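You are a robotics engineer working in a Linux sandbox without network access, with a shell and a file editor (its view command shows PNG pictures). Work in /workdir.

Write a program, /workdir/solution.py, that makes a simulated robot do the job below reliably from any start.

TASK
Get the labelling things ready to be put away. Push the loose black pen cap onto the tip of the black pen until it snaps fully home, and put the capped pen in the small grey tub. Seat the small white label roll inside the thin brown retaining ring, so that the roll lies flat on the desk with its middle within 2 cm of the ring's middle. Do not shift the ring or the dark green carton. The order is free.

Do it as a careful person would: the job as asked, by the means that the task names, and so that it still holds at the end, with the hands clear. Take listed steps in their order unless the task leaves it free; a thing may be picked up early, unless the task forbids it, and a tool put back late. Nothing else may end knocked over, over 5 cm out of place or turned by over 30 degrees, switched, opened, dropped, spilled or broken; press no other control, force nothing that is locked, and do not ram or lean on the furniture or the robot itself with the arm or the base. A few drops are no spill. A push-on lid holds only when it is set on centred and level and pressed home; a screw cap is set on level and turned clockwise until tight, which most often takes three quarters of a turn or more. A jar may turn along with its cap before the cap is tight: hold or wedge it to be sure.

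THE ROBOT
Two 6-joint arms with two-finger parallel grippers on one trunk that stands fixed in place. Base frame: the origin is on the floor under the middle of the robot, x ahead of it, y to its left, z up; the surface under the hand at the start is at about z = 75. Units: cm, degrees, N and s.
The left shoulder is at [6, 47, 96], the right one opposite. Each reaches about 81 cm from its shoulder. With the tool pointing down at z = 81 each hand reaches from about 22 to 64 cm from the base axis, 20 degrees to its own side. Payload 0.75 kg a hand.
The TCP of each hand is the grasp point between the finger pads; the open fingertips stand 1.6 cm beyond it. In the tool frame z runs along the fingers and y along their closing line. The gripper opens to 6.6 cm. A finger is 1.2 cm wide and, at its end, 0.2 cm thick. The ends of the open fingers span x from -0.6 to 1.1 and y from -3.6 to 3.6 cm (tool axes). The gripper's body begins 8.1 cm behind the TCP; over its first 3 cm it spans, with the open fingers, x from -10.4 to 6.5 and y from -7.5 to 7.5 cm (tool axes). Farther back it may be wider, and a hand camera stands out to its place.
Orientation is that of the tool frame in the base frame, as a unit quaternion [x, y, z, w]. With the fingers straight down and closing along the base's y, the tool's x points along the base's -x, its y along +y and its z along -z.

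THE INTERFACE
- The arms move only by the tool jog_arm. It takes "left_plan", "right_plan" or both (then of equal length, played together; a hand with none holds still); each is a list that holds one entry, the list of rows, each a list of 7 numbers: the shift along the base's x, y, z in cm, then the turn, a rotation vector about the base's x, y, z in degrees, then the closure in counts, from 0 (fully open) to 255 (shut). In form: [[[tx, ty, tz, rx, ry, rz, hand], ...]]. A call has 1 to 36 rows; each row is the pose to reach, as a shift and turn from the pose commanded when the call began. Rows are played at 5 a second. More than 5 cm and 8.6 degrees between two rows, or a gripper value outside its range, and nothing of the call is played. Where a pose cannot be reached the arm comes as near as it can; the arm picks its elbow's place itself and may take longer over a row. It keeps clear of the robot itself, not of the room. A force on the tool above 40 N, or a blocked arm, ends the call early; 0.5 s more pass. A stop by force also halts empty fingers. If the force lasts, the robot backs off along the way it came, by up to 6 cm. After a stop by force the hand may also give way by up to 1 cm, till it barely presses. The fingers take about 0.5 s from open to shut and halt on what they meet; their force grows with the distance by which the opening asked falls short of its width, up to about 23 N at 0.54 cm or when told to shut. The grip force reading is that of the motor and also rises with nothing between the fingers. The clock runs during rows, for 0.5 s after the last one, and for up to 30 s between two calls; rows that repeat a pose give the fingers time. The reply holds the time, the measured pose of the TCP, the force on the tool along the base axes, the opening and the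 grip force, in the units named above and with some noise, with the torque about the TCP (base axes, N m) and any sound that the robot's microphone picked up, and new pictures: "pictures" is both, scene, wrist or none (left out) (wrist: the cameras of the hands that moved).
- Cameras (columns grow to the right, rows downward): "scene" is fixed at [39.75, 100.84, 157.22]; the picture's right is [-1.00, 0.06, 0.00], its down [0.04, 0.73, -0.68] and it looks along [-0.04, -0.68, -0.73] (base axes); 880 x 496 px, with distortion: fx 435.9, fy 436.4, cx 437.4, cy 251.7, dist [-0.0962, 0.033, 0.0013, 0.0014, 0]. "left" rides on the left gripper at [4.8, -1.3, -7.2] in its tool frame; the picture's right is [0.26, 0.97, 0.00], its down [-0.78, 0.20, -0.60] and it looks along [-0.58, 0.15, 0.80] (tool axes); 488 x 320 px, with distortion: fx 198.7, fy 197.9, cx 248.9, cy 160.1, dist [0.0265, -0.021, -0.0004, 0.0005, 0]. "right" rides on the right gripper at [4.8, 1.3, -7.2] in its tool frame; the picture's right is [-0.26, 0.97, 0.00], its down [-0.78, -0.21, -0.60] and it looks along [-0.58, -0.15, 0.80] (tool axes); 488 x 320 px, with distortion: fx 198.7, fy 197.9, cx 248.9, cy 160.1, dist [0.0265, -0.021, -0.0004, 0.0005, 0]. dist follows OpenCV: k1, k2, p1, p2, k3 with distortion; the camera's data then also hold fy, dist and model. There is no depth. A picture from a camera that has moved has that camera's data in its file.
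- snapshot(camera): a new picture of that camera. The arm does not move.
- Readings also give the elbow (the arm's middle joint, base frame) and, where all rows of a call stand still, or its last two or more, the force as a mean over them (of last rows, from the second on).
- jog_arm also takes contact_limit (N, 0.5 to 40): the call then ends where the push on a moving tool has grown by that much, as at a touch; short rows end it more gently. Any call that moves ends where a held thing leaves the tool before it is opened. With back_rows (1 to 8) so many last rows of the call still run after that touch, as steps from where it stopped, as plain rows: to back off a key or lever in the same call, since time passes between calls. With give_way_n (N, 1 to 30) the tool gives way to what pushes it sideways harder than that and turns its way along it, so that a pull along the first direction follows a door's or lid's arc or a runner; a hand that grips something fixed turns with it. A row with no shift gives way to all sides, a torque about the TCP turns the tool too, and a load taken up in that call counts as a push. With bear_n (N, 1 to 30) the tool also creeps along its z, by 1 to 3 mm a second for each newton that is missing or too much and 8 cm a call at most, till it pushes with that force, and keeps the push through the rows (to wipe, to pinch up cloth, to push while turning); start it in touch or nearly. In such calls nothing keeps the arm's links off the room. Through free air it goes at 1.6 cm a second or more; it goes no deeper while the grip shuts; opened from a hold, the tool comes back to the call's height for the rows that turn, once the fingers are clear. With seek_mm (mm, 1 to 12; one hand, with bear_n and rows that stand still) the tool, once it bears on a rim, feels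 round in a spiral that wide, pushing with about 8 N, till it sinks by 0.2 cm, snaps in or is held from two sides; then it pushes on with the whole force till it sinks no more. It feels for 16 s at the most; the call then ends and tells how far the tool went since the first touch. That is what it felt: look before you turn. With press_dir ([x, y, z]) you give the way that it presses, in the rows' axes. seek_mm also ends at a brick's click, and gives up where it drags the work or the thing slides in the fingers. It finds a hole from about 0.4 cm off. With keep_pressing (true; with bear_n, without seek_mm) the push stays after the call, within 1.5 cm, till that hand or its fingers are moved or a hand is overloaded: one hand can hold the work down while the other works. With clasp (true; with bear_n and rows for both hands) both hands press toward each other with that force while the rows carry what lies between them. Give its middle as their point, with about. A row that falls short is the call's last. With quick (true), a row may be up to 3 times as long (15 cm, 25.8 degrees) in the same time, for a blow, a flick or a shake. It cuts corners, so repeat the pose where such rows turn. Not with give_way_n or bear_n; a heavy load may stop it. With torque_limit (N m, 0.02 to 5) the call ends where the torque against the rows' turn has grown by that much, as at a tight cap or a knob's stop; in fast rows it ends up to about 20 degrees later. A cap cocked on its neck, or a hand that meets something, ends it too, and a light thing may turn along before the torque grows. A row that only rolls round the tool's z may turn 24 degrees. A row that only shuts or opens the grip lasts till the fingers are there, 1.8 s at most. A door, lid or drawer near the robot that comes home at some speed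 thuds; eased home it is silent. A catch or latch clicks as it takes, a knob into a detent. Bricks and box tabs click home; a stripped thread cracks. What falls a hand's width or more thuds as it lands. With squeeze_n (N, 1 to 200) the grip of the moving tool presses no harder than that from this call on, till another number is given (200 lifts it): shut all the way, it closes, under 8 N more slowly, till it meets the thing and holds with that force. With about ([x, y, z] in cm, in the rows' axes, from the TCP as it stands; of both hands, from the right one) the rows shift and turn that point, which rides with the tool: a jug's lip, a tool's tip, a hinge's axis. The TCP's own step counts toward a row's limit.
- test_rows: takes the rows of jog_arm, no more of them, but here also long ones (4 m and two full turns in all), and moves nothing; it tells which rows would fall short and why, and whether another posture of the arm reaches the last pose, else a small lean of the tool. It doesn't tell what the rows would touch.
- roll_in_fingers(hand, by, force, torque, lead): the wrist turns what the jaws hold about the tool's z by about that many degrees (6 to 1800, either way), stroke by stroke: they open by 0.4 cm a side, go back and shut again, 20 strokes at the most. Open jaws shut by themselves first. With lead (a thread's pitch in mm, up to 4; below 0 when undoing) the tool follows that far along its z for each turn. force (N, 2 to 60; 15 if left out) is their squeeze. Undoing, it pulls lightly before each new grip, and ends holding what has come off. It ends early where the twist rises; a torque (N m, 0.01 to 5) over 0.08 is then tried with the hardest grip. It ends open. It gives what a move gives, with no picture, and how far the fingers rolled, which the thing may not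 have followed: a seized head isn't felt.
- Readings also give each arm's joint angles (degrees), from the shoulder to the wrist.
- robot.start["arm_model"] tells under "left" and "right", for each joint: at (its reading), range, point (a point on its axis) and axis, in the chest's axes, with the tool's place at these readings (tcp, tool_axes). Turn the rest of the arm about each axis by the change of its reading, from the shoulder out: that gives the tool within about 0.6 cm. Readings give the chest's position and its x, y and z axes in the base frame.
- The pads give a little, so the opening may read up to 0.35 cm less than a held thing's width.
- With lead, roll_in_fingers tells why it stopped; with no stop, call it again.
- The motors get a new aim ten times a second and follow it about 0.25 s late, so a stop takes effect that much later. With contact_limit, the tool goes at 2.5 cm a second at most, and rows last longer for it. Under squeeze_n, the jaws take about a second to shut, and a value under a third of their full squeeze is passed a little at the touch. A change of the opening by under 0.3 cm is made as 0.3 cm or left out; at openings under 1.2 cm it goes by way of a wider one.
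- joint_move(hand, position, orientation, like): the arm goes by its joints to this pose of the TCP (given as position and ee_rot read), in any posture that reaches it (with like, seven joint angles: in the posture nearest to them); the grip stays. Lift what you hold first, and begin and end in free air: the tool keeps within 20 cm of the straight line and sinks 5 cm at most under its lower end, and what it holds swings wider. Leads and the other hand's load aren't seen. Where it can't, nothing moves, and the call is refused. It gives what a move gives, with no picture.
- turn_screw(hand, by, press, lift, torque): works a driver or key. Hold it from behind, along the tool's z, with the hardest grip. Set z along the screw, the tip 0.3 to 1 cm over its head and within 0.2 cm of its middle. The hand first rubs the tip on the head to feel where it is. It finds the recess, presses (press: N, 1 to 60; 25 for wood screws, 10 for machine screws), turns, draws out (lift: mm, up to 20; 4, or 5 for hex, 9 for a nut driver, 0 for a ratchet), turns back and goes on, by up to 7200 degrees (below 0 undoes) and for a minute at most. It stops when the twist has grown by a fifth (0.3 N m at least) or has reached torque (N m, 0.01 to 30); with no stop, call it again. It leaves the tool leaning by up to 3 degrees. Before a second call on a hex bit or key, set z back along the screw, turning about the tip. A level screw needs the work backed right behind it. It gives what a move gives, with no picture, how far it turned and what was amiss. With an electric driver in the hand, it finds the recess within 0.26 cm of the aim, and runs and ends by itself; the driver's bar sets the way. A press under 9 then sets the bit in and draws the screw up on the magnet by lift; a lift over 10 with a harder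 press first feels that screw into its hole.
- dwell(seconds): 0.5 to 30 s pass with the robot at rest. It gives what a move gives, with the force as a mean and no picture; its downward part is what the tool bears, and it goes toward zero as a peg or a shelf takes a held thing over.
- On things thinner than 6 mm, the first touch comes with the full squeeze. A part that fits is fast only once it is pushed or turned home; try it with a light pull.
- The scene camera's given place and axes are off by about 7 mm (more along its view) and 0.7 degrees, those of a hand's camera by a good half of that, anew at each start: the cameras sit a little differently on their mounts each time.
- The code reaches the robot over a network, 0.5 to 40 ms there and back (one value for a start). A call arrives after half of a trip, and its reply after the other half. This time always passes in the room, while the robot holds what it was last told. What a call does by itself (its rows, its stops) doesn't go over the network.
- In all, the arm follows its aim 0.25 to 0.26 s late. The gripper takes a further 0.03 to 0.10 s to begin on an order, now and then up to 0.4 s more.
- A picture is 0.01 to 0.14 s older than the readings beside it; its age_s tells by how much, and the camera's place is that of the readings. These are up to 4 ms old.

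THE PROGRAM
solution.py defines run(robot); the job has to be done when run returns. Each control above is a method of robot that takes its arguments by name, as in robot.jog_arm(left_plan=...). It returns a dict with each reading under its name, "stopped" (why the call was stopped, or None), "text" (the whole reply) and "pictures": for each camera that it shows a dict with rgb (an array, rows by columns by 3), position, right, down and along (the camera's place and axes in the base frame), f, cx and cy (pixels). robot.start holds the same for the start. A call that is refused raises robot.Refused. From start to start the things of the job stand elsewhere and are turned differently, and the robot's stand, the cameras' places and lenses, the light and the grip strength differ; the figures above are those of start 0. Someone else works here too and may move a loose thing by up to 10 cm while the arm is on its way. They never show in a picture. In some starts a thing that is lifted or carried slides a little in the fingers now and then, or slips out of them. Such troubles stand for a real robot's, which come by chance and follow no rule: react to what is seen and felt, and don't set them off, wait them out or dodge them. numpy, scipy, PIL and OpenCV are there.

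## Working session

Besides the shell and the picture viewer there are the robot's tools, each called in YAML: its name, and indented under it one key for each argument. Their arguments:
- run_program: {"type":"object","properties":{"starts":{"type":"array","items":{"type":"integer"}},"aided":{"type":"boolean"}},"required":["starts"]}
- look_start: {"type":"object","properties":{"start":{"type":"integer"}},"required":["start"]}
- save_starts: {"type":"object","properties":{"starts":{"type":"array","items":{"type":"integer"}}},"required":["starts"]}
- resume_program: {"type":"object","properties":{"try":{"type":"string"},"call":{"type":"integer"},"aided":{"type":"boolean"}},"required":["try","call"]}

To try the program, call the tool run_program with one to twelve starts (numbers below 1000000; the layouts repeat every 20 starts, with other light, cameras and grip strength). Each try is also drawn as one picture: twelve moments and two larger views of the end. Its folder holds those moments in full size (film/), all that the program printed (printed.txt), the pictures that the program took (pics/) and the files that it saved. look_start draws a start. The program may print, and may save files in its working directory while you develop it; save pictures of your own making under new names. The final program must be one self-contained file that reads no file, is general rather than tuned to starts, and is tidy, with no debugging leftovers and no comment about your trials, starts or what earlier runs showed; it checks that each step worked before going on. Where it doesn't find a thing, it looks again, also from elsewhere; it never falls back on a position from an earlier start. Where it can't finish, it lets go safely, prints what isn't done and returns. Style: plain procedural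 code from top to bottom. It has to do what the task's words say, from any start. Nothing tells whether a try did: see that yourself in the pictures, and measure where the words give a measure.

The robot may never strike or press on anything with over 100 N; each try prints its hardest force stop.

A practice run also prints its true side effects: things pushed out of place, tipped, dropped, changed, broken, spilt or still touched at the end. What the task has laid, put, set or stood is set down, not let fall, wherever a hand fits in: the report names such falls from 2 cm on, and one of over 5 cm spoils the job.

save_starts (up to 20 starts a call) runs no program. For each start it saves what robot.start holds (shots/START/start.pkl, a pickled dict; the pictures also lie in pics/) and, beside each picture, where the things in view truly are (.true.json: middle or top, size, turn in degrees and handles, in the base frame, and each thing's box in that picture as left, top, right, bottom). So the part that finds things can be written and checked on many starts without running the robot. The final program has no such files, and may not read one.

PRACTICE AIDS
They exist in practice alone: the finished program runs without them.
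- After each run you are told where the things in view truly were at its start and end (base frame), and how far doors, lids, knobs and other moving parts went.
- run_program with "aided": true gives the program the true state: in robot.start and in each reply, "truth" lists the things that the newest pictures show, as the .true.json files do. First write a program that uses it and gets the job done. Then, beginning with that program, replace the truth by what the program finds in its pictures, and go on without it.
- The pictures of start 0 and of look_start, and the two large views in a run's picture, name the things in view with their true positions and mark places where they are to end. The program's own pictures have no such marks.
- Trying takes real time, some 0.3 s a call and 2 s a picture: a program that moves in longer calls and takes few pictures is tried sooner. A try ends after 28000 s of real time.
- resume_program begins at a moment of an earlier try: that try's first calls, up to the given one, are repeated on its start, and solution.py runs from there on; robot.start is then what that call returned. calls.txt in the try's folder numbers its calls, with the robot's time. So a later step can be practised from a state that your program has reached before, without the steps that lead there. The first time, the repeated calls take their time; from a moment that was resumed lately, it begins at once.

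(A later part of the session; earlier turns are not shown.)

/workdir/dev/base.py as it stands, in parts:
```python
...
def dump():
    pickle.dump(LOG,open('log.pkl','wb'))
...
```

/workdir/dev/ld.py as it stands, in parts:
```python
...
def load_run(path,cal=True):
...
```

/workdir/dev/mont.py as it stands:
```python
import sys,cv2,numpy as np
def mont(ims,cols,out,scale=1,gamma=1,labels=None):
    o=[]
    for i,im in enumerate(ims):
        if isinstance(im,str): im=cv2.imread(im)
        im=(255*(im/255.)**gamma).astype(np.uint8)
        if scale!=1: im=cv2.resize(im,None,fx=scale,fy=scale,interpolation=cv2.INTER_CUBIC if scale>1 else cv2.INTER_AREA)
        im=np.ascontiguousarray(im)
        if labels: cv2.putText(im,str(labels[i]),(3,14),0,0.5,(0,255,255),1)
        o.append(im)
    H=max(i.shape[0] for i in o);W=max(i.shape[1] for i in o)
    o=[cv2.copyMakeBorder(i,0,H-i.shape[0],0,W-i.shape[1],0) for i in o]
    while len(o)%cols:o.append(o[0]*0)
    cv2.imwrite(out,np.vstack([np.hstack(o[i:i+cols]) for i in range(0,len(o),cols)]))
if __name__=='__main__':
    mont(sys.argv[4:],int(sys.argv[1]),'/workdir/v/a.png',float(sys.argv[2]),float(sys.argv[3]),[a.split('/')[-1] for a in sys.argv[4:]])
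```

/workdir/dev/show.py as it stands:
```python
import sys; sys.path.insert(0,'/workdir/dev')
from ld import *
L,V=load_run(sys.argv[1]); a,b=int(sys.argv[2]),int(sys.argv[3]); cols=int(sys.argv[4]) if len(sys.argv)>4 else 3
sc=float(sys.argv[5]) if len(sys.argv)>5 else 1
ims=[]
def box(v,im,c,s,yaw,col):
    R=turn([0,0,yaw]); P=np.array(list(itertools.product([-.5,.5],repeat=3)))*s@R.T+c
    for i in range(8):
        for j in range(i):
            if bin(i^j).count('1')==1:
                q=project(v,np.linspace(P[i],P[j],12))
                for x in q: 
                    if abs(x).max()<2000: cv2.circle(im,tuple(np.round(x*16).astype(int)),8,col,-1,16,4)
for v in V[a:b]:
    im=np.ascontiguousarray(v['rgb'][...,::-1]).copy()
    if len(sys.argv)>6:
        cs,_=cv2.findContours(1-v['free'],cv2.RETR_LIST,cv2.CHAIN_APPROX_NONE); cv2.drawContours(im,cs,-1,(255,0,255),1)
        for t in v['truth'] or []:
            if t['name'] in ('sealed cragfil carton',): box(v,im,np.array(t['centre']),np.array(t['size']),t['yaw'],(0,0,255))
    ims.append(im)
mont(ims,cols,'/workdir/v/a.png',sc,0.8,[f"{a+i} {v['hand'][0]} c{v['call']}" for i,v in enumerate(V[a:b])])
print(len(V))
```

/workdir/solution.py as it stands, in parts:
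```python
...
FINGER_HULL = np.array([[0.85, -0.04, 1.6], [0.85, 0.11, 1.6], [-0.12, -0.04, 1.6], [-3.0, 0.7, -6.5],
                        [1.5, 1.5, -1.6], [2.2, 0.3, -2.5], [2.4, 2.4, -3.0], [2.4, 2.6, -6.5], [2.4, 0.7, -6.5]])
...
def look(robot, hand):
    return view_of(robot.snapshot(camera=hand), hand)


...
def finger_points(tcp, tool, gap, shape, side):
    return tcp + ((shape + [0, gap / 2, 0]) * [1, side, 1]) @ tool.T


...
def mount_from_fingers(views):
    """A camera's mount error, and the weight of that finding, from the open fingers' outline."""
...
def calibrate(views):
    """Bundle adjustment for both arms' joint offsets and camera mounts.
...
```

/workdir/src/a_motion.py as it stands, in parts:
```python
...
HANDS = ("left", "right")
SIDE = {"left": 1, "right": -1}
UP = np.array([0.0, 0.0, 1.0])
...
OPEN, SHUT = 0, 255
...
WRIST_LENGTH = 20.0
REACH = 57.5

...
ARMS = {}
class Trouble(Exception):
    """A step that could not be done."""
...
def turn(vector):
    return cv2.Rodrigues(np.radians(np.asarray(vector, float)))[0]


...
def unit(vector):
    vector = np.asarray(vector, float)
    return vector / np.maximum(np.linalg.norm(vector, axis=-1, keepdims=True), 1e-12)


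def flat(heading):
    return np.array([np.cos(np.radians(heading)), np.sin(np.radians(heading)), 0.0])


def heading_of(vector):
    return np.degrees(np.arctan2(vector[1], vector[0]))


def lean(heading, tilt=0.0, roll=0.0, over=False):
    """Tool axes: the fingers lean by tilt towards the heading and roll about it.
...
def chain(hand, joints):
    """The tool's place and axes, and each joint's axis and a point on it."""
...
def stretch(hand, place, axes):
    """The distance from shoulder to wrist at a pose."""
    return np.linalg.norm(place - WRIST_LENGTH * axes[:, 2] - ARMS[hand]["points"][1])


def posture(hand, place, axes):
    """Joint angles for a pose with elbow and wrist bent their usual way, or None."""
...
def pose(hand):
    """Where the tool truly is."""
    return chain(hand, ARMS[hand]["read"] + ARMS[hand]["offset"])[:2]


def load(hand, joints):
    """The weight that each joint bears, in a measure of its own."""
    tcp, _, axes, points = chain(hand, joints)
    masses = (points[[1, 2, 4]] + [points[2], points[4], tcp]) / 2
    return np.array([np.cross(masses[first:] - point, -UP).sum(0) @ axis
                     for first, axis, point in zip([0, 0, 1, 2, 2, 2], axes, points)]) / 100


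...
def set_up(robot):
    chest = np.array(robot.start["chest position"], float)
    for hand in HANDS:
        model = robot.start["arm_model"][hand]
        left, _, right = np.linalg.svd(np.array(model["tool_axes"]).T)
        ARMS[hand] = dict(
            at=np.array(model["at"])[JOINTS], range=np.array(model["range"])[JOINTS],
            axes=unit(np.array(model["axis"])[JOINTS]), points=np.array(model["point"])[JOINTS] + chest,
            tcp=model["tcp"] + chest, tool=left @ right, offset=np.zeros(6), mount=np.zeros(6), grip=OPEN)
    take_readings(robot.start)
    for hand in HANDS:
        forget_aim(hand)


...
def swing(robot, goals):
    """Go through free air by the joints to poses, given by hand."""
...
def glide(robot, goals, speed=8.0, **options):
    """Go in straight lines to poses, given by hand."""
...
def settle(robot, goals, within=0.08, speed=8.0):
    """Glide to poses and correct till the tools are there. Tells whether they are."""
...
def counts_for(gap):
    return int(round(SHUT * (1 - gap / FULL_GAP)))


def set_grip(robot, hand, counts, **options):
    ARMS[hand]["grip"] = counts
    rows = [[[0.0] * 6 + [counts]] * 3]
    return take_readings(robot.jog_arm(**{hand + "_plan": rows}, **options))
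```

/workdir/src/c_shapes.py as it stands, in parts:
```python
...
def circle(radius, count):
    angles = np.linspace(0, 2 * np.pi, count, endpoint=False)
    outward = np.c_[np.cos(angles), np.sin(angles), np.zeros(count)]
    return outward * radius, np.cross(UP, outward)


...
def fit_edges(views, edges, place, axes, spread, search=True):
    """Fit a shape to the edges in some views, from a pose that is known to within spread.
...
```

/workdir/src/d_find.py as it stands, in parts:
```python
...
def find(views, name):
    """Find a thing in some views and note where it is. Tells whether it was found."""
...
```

View /workdir/v/a.png

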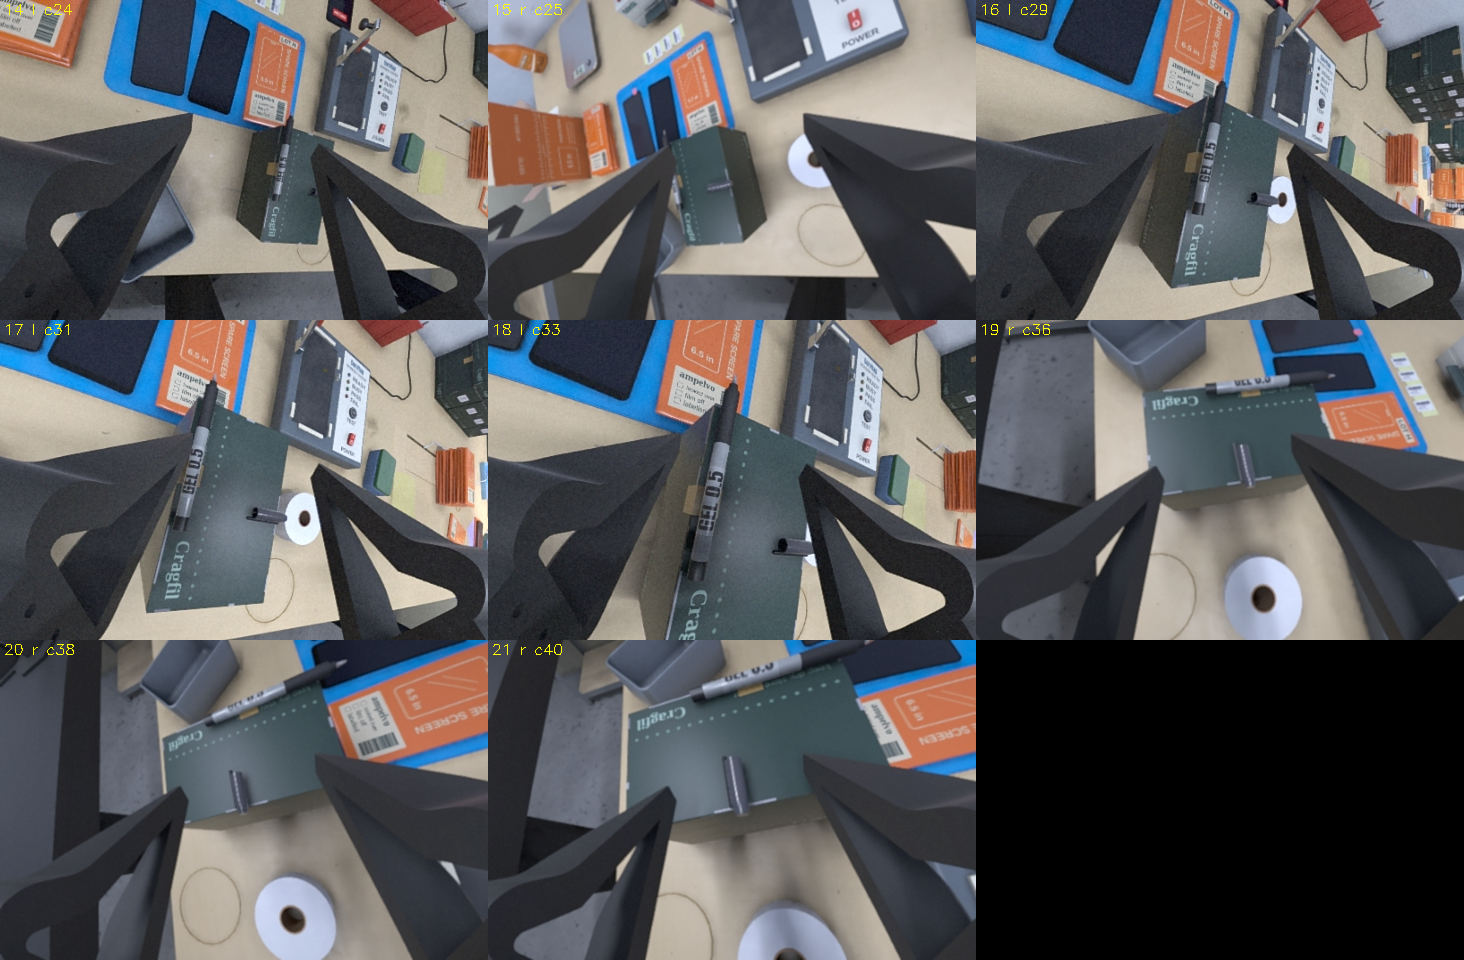

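```bash
cd /workdir && sed -i 's/^REACH = 57.5/REACH = 58.3/' src/a_motion.py && sed -i 's/mount=np.zeros(6), grip=OPEN)/mount=np.zeros(6),\n            grip=OPEN, held=None)/' src/a_motion.py && cat > src/e_plan.py <<'EOF'

# ------------------------------------------------------------------ planning

def box_points(low, high):
    grid = np.array(list(itertools.product(*(np.linspace(a, b, 2 + int((b - a) / 1.2)) for a, b in zip(low, high)))))
    return grid[((grid == low) | (grid == high)).any(1)]


BODY = np.vstack([box_points([-10.4, -7.5, -12.0], [6.5, 7.5, -8.1]), box_points([-4, -4, -24], [4, 4, -12]),
                  box_points([3, -3, -8], [7.5, 3, -6])])
FINGER = np.vstack([np.linspace(a, b, 2 + int(np.linalg.norm(b - a) / 0.5))
                    for a, b in itertools.combinations(FINGER_HULL, 2)])
FINGER_CORNER = np.array([-0.12, 0.0, 1.6])
ROD_POINTS = np.outer(np.linspace(-1, 1, 15), AXIS)
BULK = {"pen": ROD_POINTS * 7.5, "cap": ROD_POINTS * 2.4, "roll": circle(ROLL_RADIUS, 16)[0] - UP * ROLL_HEIGHT}


def beyond(excess):
    """The distance from a solid, given how far a point lies past each of its bounds."""
    return np.linalg.norm(np.maximum(excess, 0), axis=1) + np.minimum(excess.max(1), 0)


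def distances(points, ignore=()):
    """How far each point is from the desk and the larger things on it."""
    result = points[:, 2] - desk_level()
    for name in set(THINGS) & {"carton", "tub", "roll"} - set(ignore):
        local = (points - THINGS[name][0]) @ THINGS[name][1]
        if name == "carton":
            excess = np.c_[np.abs(local[:, :2]) - CARTON[:2] / 2, local[:, 2]]
        elif name == "tub":
            excess = np.c_[np.abs(beyond(np.abs(local[:, :2]) - TUB[:2] / 2) + 0.3) - 0.3, local[:, 2]]
        else:
            radius = np.linalg.norm(local[:, :2], axis=1)
            excess = np.c_[np.maximum(radius - ROLL_RADIUS, CORE_RADIUS - radius), local[:, 2]]
        result = np.minimum(result, beyond(excess))
    return result


def desk_level():
    return THINGS["carton"][0][2] - CARTON[2] if "carton" in THINGS else DESK


def fingers_at(place, axes, gap):
    return np.vstack([finger_points(place, axes, gap, FINGER, side) for side in (-1, 1)])


def held_pose(hand, place=None, axes=None):
    """Where the thing in a hand is, or will be with the tool at a pose."""
    if place is None:
        place, axes = pose(hand)
    _, seat, seat_axes = ARMS[hand]["held"]
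    return place + axes @ seat, axes @ seat_axes


def hold(hand, name, place, axes):
    """Note that a hand holds a thing which is now at a pose."""
    tcp, tool = pose(hand)
    ARMS[hand]["held"] = name, (place - tcp) @ tool, tool.T @ axes
    THINGS.pop(name, None)


def tool_for(hand, place, axes):
    """The tool's pose that brings the thing in a hand to a pose."""
    _, seat, seat_axes = ARMS[hand]["held"]
    tool = axes @ seat_axes.T
    return place - tool @ seat, tool


def clearance(hand, place, axes):
    """How far a hand at a pose, with what it holds, is from everything on the desk."""
    points = [place + BODY @ axes.T, fingers_at(place, axes, ARMS[hand]["gap"])]
    if ARMS[hand]["held"]:
        seat, seat_axes = held_pose(hand, place, axes)
        points.append(seat + BULK[ARMS[hand]["held"][0]] @ seat_axes.T)
    return distances(np.vstack(points)).min()


def raised(hand, place, axes, height):
    """A pose lifted to a height, and drawn towards the shoulder as far as the reach demands."""
    place = np.r_[place[:2], max(place[2], height)]
    inward = unit((ARMS[hand]["points"][1] - place + WRIST_LENGTH * axes[:, 2]) * [1, 1, 0])
    for _ in range(30):
        place = place + inward * 0.5 * (stretch(hand, place, axes) > REACH - 1)
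    return place, axes


def way_is_clear(hand, start, end):
    first, last = posture(hand, *start), posture(hand, *end)
    return first is not None and last is not None and all(
        clearance(hand, *chain(hand, joints)[:2]) > 2.0 for joints in np.linspace(first, last, 16))


def travel(robot, hand, place, axes):
    """Go to a pose by a way that leads over the things on the desk."""
    place = np.asarray(place, float)
    for height in np.arange(DESK, DESK + 36, 3.0):
        start, end = raised(hand, *pose(hand), height), raised(hand, place, axes, height)
        if way_is_clear(hand, start, end):
            break
    else:
        raise Trouble(f"the {hand} hand has no way to {np.round(place)}")
    if np.linalg.norm(start[0] - pose(hand)[0]) > 0.3:
        glide(robot, {hand: start}, 12)
    swing(robot, {hand: end})
    if np.linalg.norm(end[0] - place) > 0.3:
        glide(robot, {hand: (place, axes)}, 12)


def mirrored(hand, place, heading, tilt, roll, over):
    """A pose given for the left hand, for either hand."""
    side = SIDE[hand]
    return np.array(place) * [1.0, side, 1.0], lean(heading * side, tilt, roll * side, over)


def park(robot, hand):
    travel(robot, hand, *mirrored(hand, (42, 30, 100), -90, 45, 0, True))
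EOF
cat > dev/t3.py <<'EOF'

SURVEY = [((36, 28, 108), 0, 0, 0, False), ((46, 33, 102), -45, 5, 10, False), ((32, 20, 101), -5, 25, 25, False),
          ((42, 16, 103), 35, 8, -10, False), ((43, 31, 103), -90, 40, 0, True), ((46, 24, 98), -90, 55, 55, True),
          ((46, 16, 99), -90, 45, 0, True), ((49, 15, 101), 0, 40, -15, True)]
def survey(robot):
    views=[]
    for stop in SURVEY:
        swing(robot,{h:mirrored(h,*stop) for h in HANDS})
        views+=[look(robot,h) for h in HANDS]
    for h in HANDS:
        ARMS[h]['fingers']=mount_from_fingers([v for v in views if v['hand']==h])
    note(calibrate(views))
    for name in SHAPES:
        note(name,find(views,name),THINGS[name][0],heading_of(THINGS[name][1][:,0]))
GRASP_AT={'pen':0.9,'cap':-0.6}
def rod_grasp(hand,name):
    place,axes=THINGS[name]
    heading=heading_of(axes[:,0])
    for tilt,roll in itertools.product((45,40,35),(0,-10,10,-20,20)):
        tool=lean(heading,tilt,roll,True)
        depth=(0.42-0.5*abs(np.sin(np.radians(roll))))/np.cos(np.radians(roll))
        tcp=place+GRASP_AT[name]*flat(heading)-depth*turn(flat(heading)*roll)@UP-tool@FINGER_CORNER
        if posture(hand,tcp,tool) is not None and distances(tcp+BODY@tool.T).min()>0.3:
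            note('grasp',tilt,roll,distances(tcp+BODY@tool.T).min(),distances(fingers_at(tcp,tool,3)).min())
            return tcp,tool
    raise Trouble('no grasp')
def take_rod(robot,hand,name):
    tcp,tool=rod_grasp(hand,name)
    views=[]
    for side in (-1,1):
        p,R=raised(hand,tcp+UP*6+tool[:,1]*3*side-tool[:,2]*1.5,turn(THINGS[name][1][:,0]*12*side*0)@tool,0)
        travel(robot,hand,p,R); views.append(look(robot,hand))
    settle(robot,{hand:raised(hand,tcp+UP*2.5,tool,0)},0.2); views.append(look(robot,hand))
    f=fit_edges(views,carton_edges,*THINGS['carton'],[.4,.4,.4,.5,.5,1]); note('carton',f[0],f[2],f[3]); THINGS['carton']=f[:2]
    note(name,find(views,name),THINGS[name][0],heading_of(THINGS[name][1][:,0]))
    tcp,tool=rod_grasp(hand,name)
    set_grip(robot,hand,counts_for(3.0))
    settle(robot,{hand:(tcp+UP*1.0,tool)},0.15)
    note('settled',settle(robot,{hand:(tcp,tool)},0.06,3),pose(hand)[0]-tcp)
    look(robot,hand)
    set_grip(robot,hand,SHUT); note('gap',ARMS[hand]['gap'])
    hold(hand,name,*THINGS[name])
    look(robot,hand)
    glide(robot,{hand:raised(hand,tcp+UP*6,tool,0)},5); note('gap',ARMS[hand]['gap'])
    look(robot,hand)
def run(robot):
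    set_up(robot)
    survey(robot)
    park(robot,'right')
    take_rod(robot,'left','pen')
    park(robot,'left')
    take_rod(robot,'right','cap')
    c=THINGS['carton'][0]; J=c+[-4,0,10]
    R=lean(90,45,-90,True)
    travel(robot,'right',J+[0,-6,0],R); look(robot,'right')
    travel(robot,'left',J+[0,10,0],lean(-90,45,0,True)); look(robot,'left'); look(robot,'right')
    for d in (3,1):
        goals={}
        for h,end,s in (('left',6.4,1),('right',1.8,-1)):
            p,a=held_pose(h); tcp,tool=pose(h)
            goals[h]=tcp+(J+[0,s*d/2,0]-(p+a[:,0]*end)),tool
        settle(robot,goals); look(robot,'left'); look(robot,'right')
    robot.snapshot(camera='scene')
EOF
cat > dev/harness.py <<'EOF'

# ---- dev harness
import pickle as _pk, time as _tm, traceback as _tb, copy as _cp, sys as _sys
_LOG=[]
_NOTES=open('notes.txt','w')
def note(*a):
    print(len(_LOG)-1,*[np.round(x,2).tolist() if isinstance(x,(np.ndarray,float,np.floating)) else x for x in a],file=_NOTES,flush=True)
class _Rec:
    def __init__(s,r): s.r=r; s.start=r.start; s.Refused=r.Refused; _LOG.append(('start',{},r.start,dict(stack=[],state=_cp.deepcopy((ARMS,THINGS)))))
    def __getattr__(s,n):
        def f(**kw):
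            o=getattr(s.r,n)(**kw)
            fr=_sys._getframe(1); st=[]
            while fr and fr.f_code.co_name!='run': st.append(fr.f_code.co_name); fr=fr.f_back
            _LOG.append((n,kw,o,dict(stack=st[::-1],state=_cp.deepcopy((ARMS,THINGS)),cal={h:(ARMS[h]['offset'].copy(),ARMS[h]['mount'].copy()) for h in HANDS})))
            extra=[l for l in o['text'].split('\n') if not l.startswith(('time','left','right','chest','taken'))]
            if o['stopped'] or extra: note('REPLY',n,'/'.join(st[::-1]),o['stopped'],extra)
            return o
        return f
_run=run
def run(robot):
    if '_STATE' in globals():
        import base64
        a,t=_pk.loads(base64.b64decode(_STATE)); ARMS.update(a); THINGS.update(t)
    try: _run(_Rec(robot))
    except Exception: note(_tb.format_exc()); raise
    finally: _pk.dump(_LOG,open('log.pkl','wb')); note('cpu',_tm.process_time())
EOF
cat > dev/build.py <<'EOF'
"""build.py [extra.py] [run call]: dev build into solution.py"""
import sys,glob,pickle,base64
s=''.join(open(f).read() for f in sorted(glob.glob('/workdir/src/*.py')))
a=sys.argv[1:]
if a and a[0].endswith('.py'): s+='\n'+open(a.pop(0)).read()
if a:
    L=pickle.load(open(a[0]+'/log.pkl','rb')); e=L[int(a[1])]; print(e[0],e[3]['stack'])
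    s+="\n_STATE=%r\n"%base64.b64encode(pickle.dumps(e[3]['state'])).decode()
s+=open('/workdir/dev/harness.py').read()
open('/workdir/solution.py','w').write(s); compile(s,'s','exec')
EOF
python3 dev/build.py dev/t3.py
```

```text
(no output)
```

run_program:
  starts: [5]
  aided: true

```text
start 5: the program crashed; ended at 118 s after 72 calls; force stops 0; side effects: pen/cap is still touched; picture: runs/009_start5/film.png
truly, at the start (base frame, cm): gel pen middle [52.0, 4.2, 85.8], turned -90.0 degrees; desk waste tub middle [40.2, 20.3, 78.0], turned 127.0 degrees; small label roll middle [48.3, -15.9, 76.8], turned -111.0 degrees; bare desk strip top [42.7, 13.0, 75.0], turned -90.0 degrees; pen cap middle [47.7, -3.5, 85.7], turned 0.0 degrees; brown rubber band middle [36.4, -14.5, 75.1], turned -89.0 degrees; sealed cragfil carton middle [48.0, 0.0, 80.1], turned -90.0 degrees; tester switch middle [64.4, -24.6, 78.9], turned to -12.0 degrees (shut -12.0, open 12.0); bare phone screen middle [66.2, 13.5, 75.4], turned -93.0 degrees; silicone work mat middle [67.5, 13.0, 75.1], turned -89.0 degrees; protective film middle [66.9, 22.4, 75.6], its own corners [[58.4, 25.4, 75.6], [58.9, 18.5, 75.6], [74.6, 19.6, 75.6], [74.1, 26.5, 75.6]], 100% lying open; filmed phone screen middle [66.5, 22.5, 75.4], turned -86.0 degrees; test key middle [69.8, -24.6, 78.8], slid to -0.0 (shut 0.0, open 0.2); contact bar middle [74.2, -6.9, 85.2], turned to 110.0 degrees (shut 0.0, open 110.0); lot h pouch middle [67.1, 3.2, 75.6]; screen tester middle [71.0, -19.0, 77.4], turned -90.0 degrees
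truly, at the end (base frame, cm): gel pen middle [46.6, 0.7, 85.8], turned -84.0 degrees; desk waste tub middle [40.2, 20.3, 78.0], turned 127.0 degrees; small label roll middle [48.3, -15.9, 76.8], turned -111.0 degrees; bare desk strip top [42.7, 13.0, 75.0], turned -90.0 degrees; pen cap middle [47.6, -3.4, 90.2], turned 2.0 degrees; sealed cragfil carton middle [48.0, 0.0, 80.1], turned -90.0 degrees; brown rubber band middle [36.4, -14.5, 75.1], turned -89.0 degrees; lot h pouch middle [67.1, 3.2, 75.6]; contact bar middle [74.2, -6.9, 85.2], turned to 110.0 degrees (shut 0.0, open 110.0); tester switch middle [64.4, -24.6, 78.9], turned to -12.0 degrees (shut -12.0, open 12.0); near dust flap of the y-series carton middle [56.7, 52.5, 86.7], turned to 142.0 degrees (shut 0.0, open 150.0); y-series carton tuck flap middle [67.8, 46.1, 95.7], turned to 18.0 degrees (shut 4.0, open 90.0); screen tester middle [71.0, -19.0, 77.4], turned -90.0 degrees; bare phone screen middle [66.2, 13.5, 75.4], turned -93.0 degrees; silicone work mat middle [67.5, 13.0, 75.1], turned -89.0 degrees; y-series carton lid middle [67.8, 46.0, 90.4], turned to 100.0 degrees (shut 0.0, open 175.0)
truly, parts that move: tester switch turns from -12 (shut) to 12 (open) degrees: -12 at the start, -12 to -12 on the way, -12 at the end; test key slides from 0 (shut) to 2 (open) mm: -0 at the start, -0 to -0 on the way, -0 at the end; contact bar turns from 0 (shut) to 110 (open) degrees: 110 at the start, 110 to 110 on the way, 110 at the end; near dust flap of the y-series carton turns from 0 (shut) to 150 (open) degrees: 142 at the start, 142 to 142 on the way, 142 at the end; y-series carton tuck flap turns from 4 (shut) to 90 (open) degrees: 18 at the start, 18 to 18 on the way, 18 at the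 end; y-series carton lid turns from 0 (shut) to 175 (open) degrees: 100 at the start, 100 to 100 on the way, 100 at the end
Traceback (most recent call last):
  File "solution.py", line 1024, in run
    try: _run(_Rec(robot))
         ~~~~^^^^^^^^^^^^^
  File "solution.py", line 991, in run
    travel(robot,'right',J+[0,-6,0],R); look(robot,'right')
    ~~~~~~^^^^^^^^^^^^^^^^^^^^^^^^^^^^
  File "solution.py", line 920, in travel
    raise Trouble(f"the {hand} hand has no way to {np.round(place)}")
<run_path>.Trouble: the right hand has no way to [44. -6. 95.]
```

```bash
cd /workdir && cat runs/009_start5/notes.txt | cut -c1-250; python3 dev/show.py runs/009_start5 16 28 3 1
```

```text
25 [49, 69, 75, 79, 32, 21, 59, 42, 14, 7, 93, 95, 75, 76, 104, 92]
25 carton True [47.87, 0.32, 85.27] 0.37
25 tub True [39.98, 20.55, 80.78] 37.38
25 roll True [48.23, -15.58, 78.71] 0.0
25 ring True [36.38, -14.24, 75.12] 0.0
25 pen True [51.74, 4.49, 85.91] -0.35
25 cap True [47.48, -3.51, 85.89] 91.42
27 grasp 45 0 0.69 0.23
34 carton [47.8, 0.18, 85.24] 0.69 235
34 pen False [51.74, 4.49, 85.91] -0.35
34 grasp 45 0 0.69 0.22
44 settled True [0.04, 0.14, -0.0]
46 gap 0.0
48 gap 0.0
51 grasp 45 0 6.35 0.23
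57 carton [47.84, 0.44, 85.29] 0.65 247
57 cap True [47.7, -3.13, 85.81] 90.83
57 grasp 45 0 6.27 0.08
67 settled True [0.06, -0.03, 0.07]
69 gap 1.05
71 gap 1.05
72 Traceback (most recent call last):
  File "solution.py", line 1024, in run
    try: _run(_Rec(robot))
         ~~~~^^^^^^^^^^^^^
  File "solution.py", line 991, in run
    travel(robot,'right',J+[0,-6,0],R); look(robot,'right')
    ~~~~~~^^^^^^^^^^^^^^^^^^^^^^^^^^^^
  File "solution.py", line 920, in travel
    raise Trouble(f"the {hand} hand has no way to {np.round(place)}")
<run_path>.Trouble: the right hand has no way to [44. -6. 95.]

72 cpu 24.31
28
```

View /workdir/v/a.png

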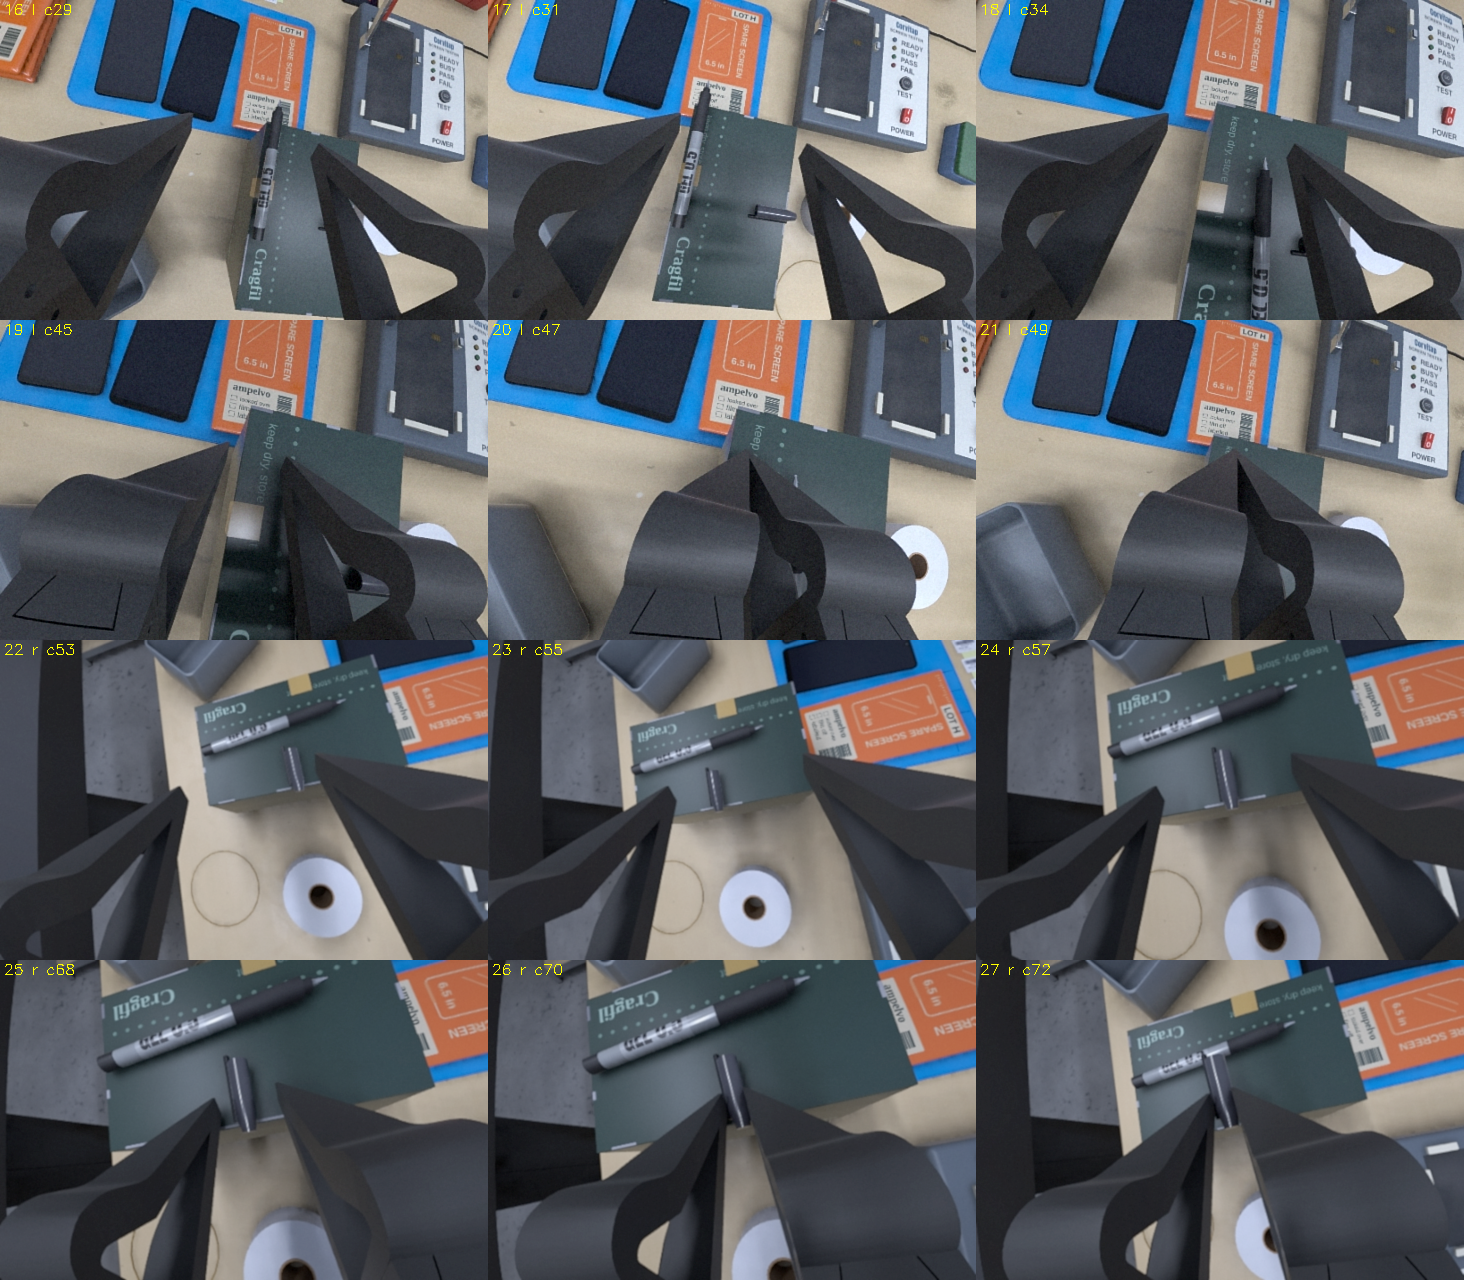

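```bash
cd /workdir && cat > dev/an13.py <<'EOF'
from ld import *
L,V=load_run('../runs/009_start5')
a,t=L[-1][3]['state']; ARMS.update(a); THINGS.update(t)
print(ARMS['right']['range'])
for J in ([44,0,95],[49,0,95],[44,0,92],[49,5,95],[49,-5,95]):
  J=np.array(J,float)
  print(J)
  for roll in (0,-30,-45,-60,-75,-90,30,45,60,90):
    R=lean(90,45,roll,True); p=J+[0,-3,0]
    Rl=lean(-90,45,-roll,True); pl=J+[0,6,0]
    print(roll,posture('right',p,R),round(stretch('right',p,R),1),round(clearance('right',p,R),1),'  L',posture('left',pl,Rl))
EOF
cd dev && python3 an13.py
```

```text
[[-175.  175.]
 [-104.   70.]
 [   2.  178.]
 [-175.  175.]
 [-105.  126.]
 [-175.  175.]]
[44.  0. 95.]
0 [ 38.2   29.74  79.72  46.9   49.62 103.34] 50.1 8.5   L [35.24 26.36 85.41 48.87 50.11 98.66]
-30 [44.03 21.87 96.83 55.87 18.55 74.12] 44.4 8.4   L [ 40.95  18.51 102.26  63.35  19.81  64.59]
-45 None 41.9 8.5   L None
-60 None 39.9 8.4   L None
-75 None 38.6 6.5   L None
-90 None 38.2 4.5   L None
30 [ 33.57  42.99  59.86  53.78  76.67 123.1 ] 55.2 8.4   L [ 30.79  39.27  66.68  54.04  77.02 118.91]
45 [ 31.93  50.78  49.56  59.94  87.67 134.07] 57.2 8.5   L [ 29.23  46.59  57.54  59.54  88.03 129.48]
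60 None 58.8 7.3   L [ 28.13  53.86  49.33  66.81  96.89 140.81]
90 None 60.1 2.2   L None
[49.  0. 95.]
0 [ 34.81  37.99  65.26  44.31  56.28 106.04] 54.0 8.5   L [ 31.98  34.37  71.68  46.21  56.25 101.34]
-30 [39.76 28.21 86.23 51.   24.16 77.29] 48.1 8.4   L [36.76 24.93 91.78 57.2  25.02 69.06]
-45 None 45.4 8.5   L None
-60 [ 44.18  26.93  99.93 163.65  16.74 -53.89] 43.3 7.3   L [ 41.12  23.87 105.39 157.32  19.82 -49.21]
-75 None 42.0 5.0   L None
-90 None 41.5 2.3   L None
30 None 59.4 8.4   L [ 28.21  50.64  45.5   52.53  84.92 125.33]
45 None 61.5 8.5   L None
60 None 63.1 7.5   L None
90 None 64.5 2.9   L None
[44.  0. 92.]
0 [38.2  31.96 82.04 49.94 46.6  98.78] 49.4 5.5   L [35.24 28.73 87.67 52.01 47.16 93.91]
-30 [44.03 24.78 98.65 69.25 16.36 60.1 ] 43.8 5.4   L [ 40.95  21.59 104.09  76.8   18.13  50.37]
-45 None 41.4 5.5   L None
-60 None 39.6 5.7   L None
-75 None 38.5 4.9   L None
-90 None 38.4 3.8   L None
30 [ 33.57  44.89  62.24  54.68  74.17 119.51] 54.7 5.4   L [ 30.79  41.36  68.87  54.92  74.53 115.32]
45 [ 31.93  52.68  51.77  60.15  85.62 130.51] 56.8 5.5   L [ 29.23  48.71  59.45  59.73  86.   125.99]
60 None 58.5 4.6   L [ 28.13  56.18  50.69  66.44  95.43 137.4 ]
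90 None 60.2 -0.4   L None
[49.  5. 95.]
0 [ 39.07  45.56  51.43  40.34  58.09 114.74] 56.9 8.5   L [26.94 29.51 80.1  48.51 57.38 94.32]
-30 [44.16 34.4  75.43 39.05 24.53 92.22] 51.3 7.7   L [31.3  20.28 99.42 64.62 27.79 57.89]
-45 None 48.8 6.5   L [ 33.5   18.66 107.16 102.06  18.75  11.52]
-60 None 46.9 5.1   L [ 35.39  19.44 113.07 147.81  24.7  -43.  ]
-75 None 45.6 3.6   L [ 36.68  22.63 116.74 165.46  39.61 -69.73]
-90 None 45.3 2.2   L [ 37.13  27.83 117.84 170.44  56.04 -84.66]
30 None 62.0 7.7   L [ 23.58  44.36  57.31  52.44  85.18 118.13]
45 None 64.1 6.4   L [ 22.41  53.26  44.8   58.3   96.9  131.21]
60 None 65.6 5.0   L None
90 None 66.9 2.1   L None
[49. -5. 95.]
0 [30.08 32.33 75.25 47.23 56.54 98.49] 51.4 8.7   L [ 36.53  40.65  60.44  42.88  56.68 109.28]
-30 [34.72 23.03 94.94 60.49 25.93 64.36] 45.1 8.7   L [41.55 30.48 82.31 46.53 24.01 82.98]
-45 [ 37.03  21.39 102.65 100.24  15.57  15.53] 42.3 8.8   L None
-60 [ 38.98  22.07 108.5  153.44  21.69 -46.54] 40.0 9.0   L None
-75 [ 40.3   25.06 112.12 170.59  36.96 -72.82] 38.6 7.3   L None
-90 None 38.1 5.2   L None
30 [ 26.44  47.84  50.81  52.58  84.79 122.26] 57.0 8.7   L None
45 None 59.2 8.8   L None
60 None 60.9 9.0   L None
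90 None 62.3 6.0   L None
```

```bash
cd /workdir && python3 - <<'EOF'
s=open('dev/t3.py').read()
a=s.index("def take_rod"); 
s=s[:a]+'''def take_rod(robot,hand,name):
    for _ in range(3):
        tcp,tool=rod_grasp(hand,name)
        views=[]
        for side in (-1,1):
            travel(robot,hand,*raised(hand,tcp+UP*6+tool[:,1]*3*side-tool[:,2]*1.5,tool,0)); views.append(look(robot,hand))
        settle(robot,{hand:raised(hand,tcp+UP*2.5,tool,0)},0.2); views.append(look(robot,hand))
        f=fit_edges(views,carton_edges,*THINGS['carton'],[.4,.4,.4,.5,.5,1]); note('carton',f[0],f[2],f[3]); THINGS['carton']=f[:2]
        ok=find(views,name); note(name,ok,THINGS[name][0],heading_of(THINGS[name][1][:,0]))
        if ok: break
        note('single',find(views[-1:],name),THINGS[name][0])
    tcp,tool=rod_grasp(hand,name)
    set_grip(robot,hand,counts_for(2.4))
    settle(robot,{hand:(tcp+UP*1.0,tool)},0.15)
    note('settled',settle(robot,{hand:(tcp,tool)},0.06,3),pose(hand)[0]-tcp)
    look(robot,hand)
    set_grip(robot,hand,SHUT); note('gap',ARMS[hand]['gap'])
    hold(hand,name,*THINGS[name])
    look(robot,hand)
    glide(robot,{hand:raised(hand,tcp+UP*6,tool,0)},5); note('gap',ARMS[hand]['gap'])
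    look(robot,hand)
def run(robot):
    set_up(robot)
    survey(robot)
    park(robot,'right')
    take_rod(robot,'left','pen')
    park(robot,'left')
    take_rod(robot,'right','cap')
    J=np.array([44,3,94.])
    travel(robot,'right',J+[0,-6,0],lean(90,45,-28,True)); look(robot,'right')
    travel(robot,'left',J+[0,10,0],lean(-90,45,-52,True)); look(robot,'left'); look(robot,'right')
    for d in (3,1):
        goals={}
        for h,end,s in (('left',6.4,1),('right',1.8,-1)):
            p,a=held_pose(h); tcp,tool=pose(h)
            goals[h]=tcp+(J+[0,s*d/2,0]-(p+a[:,0]*end)),tool
        settle(robot,goals); look(robot,'left'); look(robot,'right')
    robot.snapshot(camera='scene')
'''
open('dev/t3.py','w').write(s)
EOF
python3 dev/build.py dev/t3.py
```

```text
(no output)
```

run_program:
  starts: [5]
  aided: true

```text
start 5: the program ran to its end; ended at 136 s after 99 calls; force stops 0; side effects: pen is still touched; picture: runs/010_start5/film.png
truly, at the start (base frame, cm): gel pen middle [52.0, 4.2, 85.8], turned -90.0 degrees; desk waste tub middle [40.2, 20.3, 78.0], turned 127.0 degrees; small label roll middle [48.3, -15.9, 76.8], turned -111.0 degrees; bare desk strip top [42.7, 13.0, 75.0], turned -90.0 degrees; pen cap middle [47.7, -3.5, 85.7], turned 0.0 degrees; brown rubber band middle [36.4, -14.5, 75.1], turned -89.0 degrees; sealed cragfil carton middle [48.0, 0.0, 80.1], turned -90.0 degrees; tester switch middle [64.4, -24.6, 78.9], turned to -12.0 degrees (shut -12.0, open 12.0); bare phone screen middle [66.2, 13.5, 75.4], turned -93.0 degrees; silicone work mat middle [67.5, 13.0, 75.1], turned -89.0 degrees; protective film middle [66.9, 22.4, 75.6], its own corners [[58.4, 25.4, 75.6], [58.9, 18.5,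 75.6], [74.6, 19.6, 75.6], [74.1, 26.5, 75.6]], 100% lying open; filmed phone screen middle [66.5, 22.5, 75.4], turned -86.0 degrees; test key middle [69.8, -24.6, 78.8], slid to -0.0 (shut 0.0, open 0.2); contact bar middle [74.2, -6.9, 85.2], turned to 110.0 degrees (shut 0.0, open 110.0); lot h pouch middle [67.1, 3.2, 75.6]; screen tester middle [71.0, -19.0, 77.4], turned -90.0 degrees
truly, at the end (base frame, cm): gel pen middle [44.4, 9.6, 93.8], turned 171.0 degrees; desk waste tub middle [40.2, 20.3, 78.0], turned 127.0 degrees; small label roll middle [48.3, -15.9, 76.8], turned -111.0 degrees; bare desk strip top [42.7, 13.0, 75.0], turned -90.0 degrees; pen cap middle [45.5, -0.4, 85.7], turned -48.0 degrees; sealed cragfil carton middle [48.3, 0.2, 80.1], turned -89.0 degrees; brown rubber band middle [36.4, -14.5, 75.1], turned -89.0 degrees; bare phone screen middle [66.2, 13.5, 75.4], turned -93.0 degrees; silicone work mat middle [67.5, 13.0, 75.1], turned -89.0 degrees; lot h pouch middle [67.1, 3.2, 75.6]; protective film middle [66.9, 22.4, 75.6], its own corners [[58.4, 25.4, 75.6], [58.9, 18.5, 75.6], [74.6, 19.6, 75.6], [74.1, 26.5, 75.6]], 100% lying open; filmed phone screen middle [66.5, 22.5, 75.4], turned -86.0 degrees; contact bar middle [74.2, -6.9, 85.2], turned to 110.0 degrees (shut 0.0, open 110.0); tester switch middle [64.4, -24.6, 78.9], turned to -12.0 degrees (shut -12.0, open 12.0); screen tester middle [71.0, -19.0, 77.4], turned -90.0 degrees; test key middle [69.8, -24.6, 78.8], slid to -0.0 (shut 0.0, open 0.2)
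truly, parts that move: tester switch turns from -12 (shut) to 12 (open) degrees: -12 at the start, -12 to -12 on the way, -12 at the end; test key slides from 0 (shut) to 2 (open) mm: -0 at the start, -0 to -0 on the way, -0 at the end; contact bar turns from 0 (shut) to 110 (open) degrees: 110 at the start, 110 to 110 on the way, 110 at the end; near dust flap of the y-series carton turns from 0 (shut) to 150 (open) degrees: 142 at the start, 142 to 142 on the way, 142 at the end; y-series carton tuck flap turns from 4 (shut) to 90 (open) degrees: 18 at the start, 18 to 18 on the way, 18 at the end; y-series carton lid turns from 0 (shut) to 175 (open) degrees: 100 at the start, 100 to 100 on the way, 100 at the end
```

```bash
cd /workdir && cat runs/010_start5/notes.txt | cut -c1-250; python3 dev/show.py runs/010_start5 22 40 4 0.8
```

```text
25 [41, 60, 67, 73, 28, 14, 48, 46, 25, 14, 100, 100, 63, 64, 88, 88]
25 carton True [47.84, 0.3, 85.25] 0.33
25 tub True [39.89, 20.49, 80.8] 37.54
25 roll True [48.15, -15.58, 78.7] 0.0
25 ring True [36.29, -14.22, 75.16] 0.0
25 pen True [51.7, 4.47, 85.89] -0.33
25 cap True [47.48, -3.49, 85.85] 91.45
27 grasp 45 0 0.66 0.24
34 carton [47.77, 0.14, 85.14] 0.68 236
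34 pen True [51.69, 4.38, 85.59] 0.33
34 grasp 45 0 0.48 0.01
45 settled True [-0.01, -0.0, 0.17]
47 gap 0.87
49 gap 0.87
52 grasp 45 0 6.32 0.31
61 carton [47.73, 0.44, 85.24] 0.66 246
61 cap True [47.58, -3.27, 85.76] 90.37
61 grasp 45 0 6.23 0.09
73 settled True [0.05, 0.05, 0.15]
75 gap 1.05
77 REPLY jog_arm take_rod/glide/follow stopped in row 6 (right hand): the held thing left the tool; the commanded pose is now the measured one ['stopped in row 6 (right hand): the held thing left the tool; the commanded pose is now the measured one']
77 gap 0.0
99 cpu 23.48
35
```

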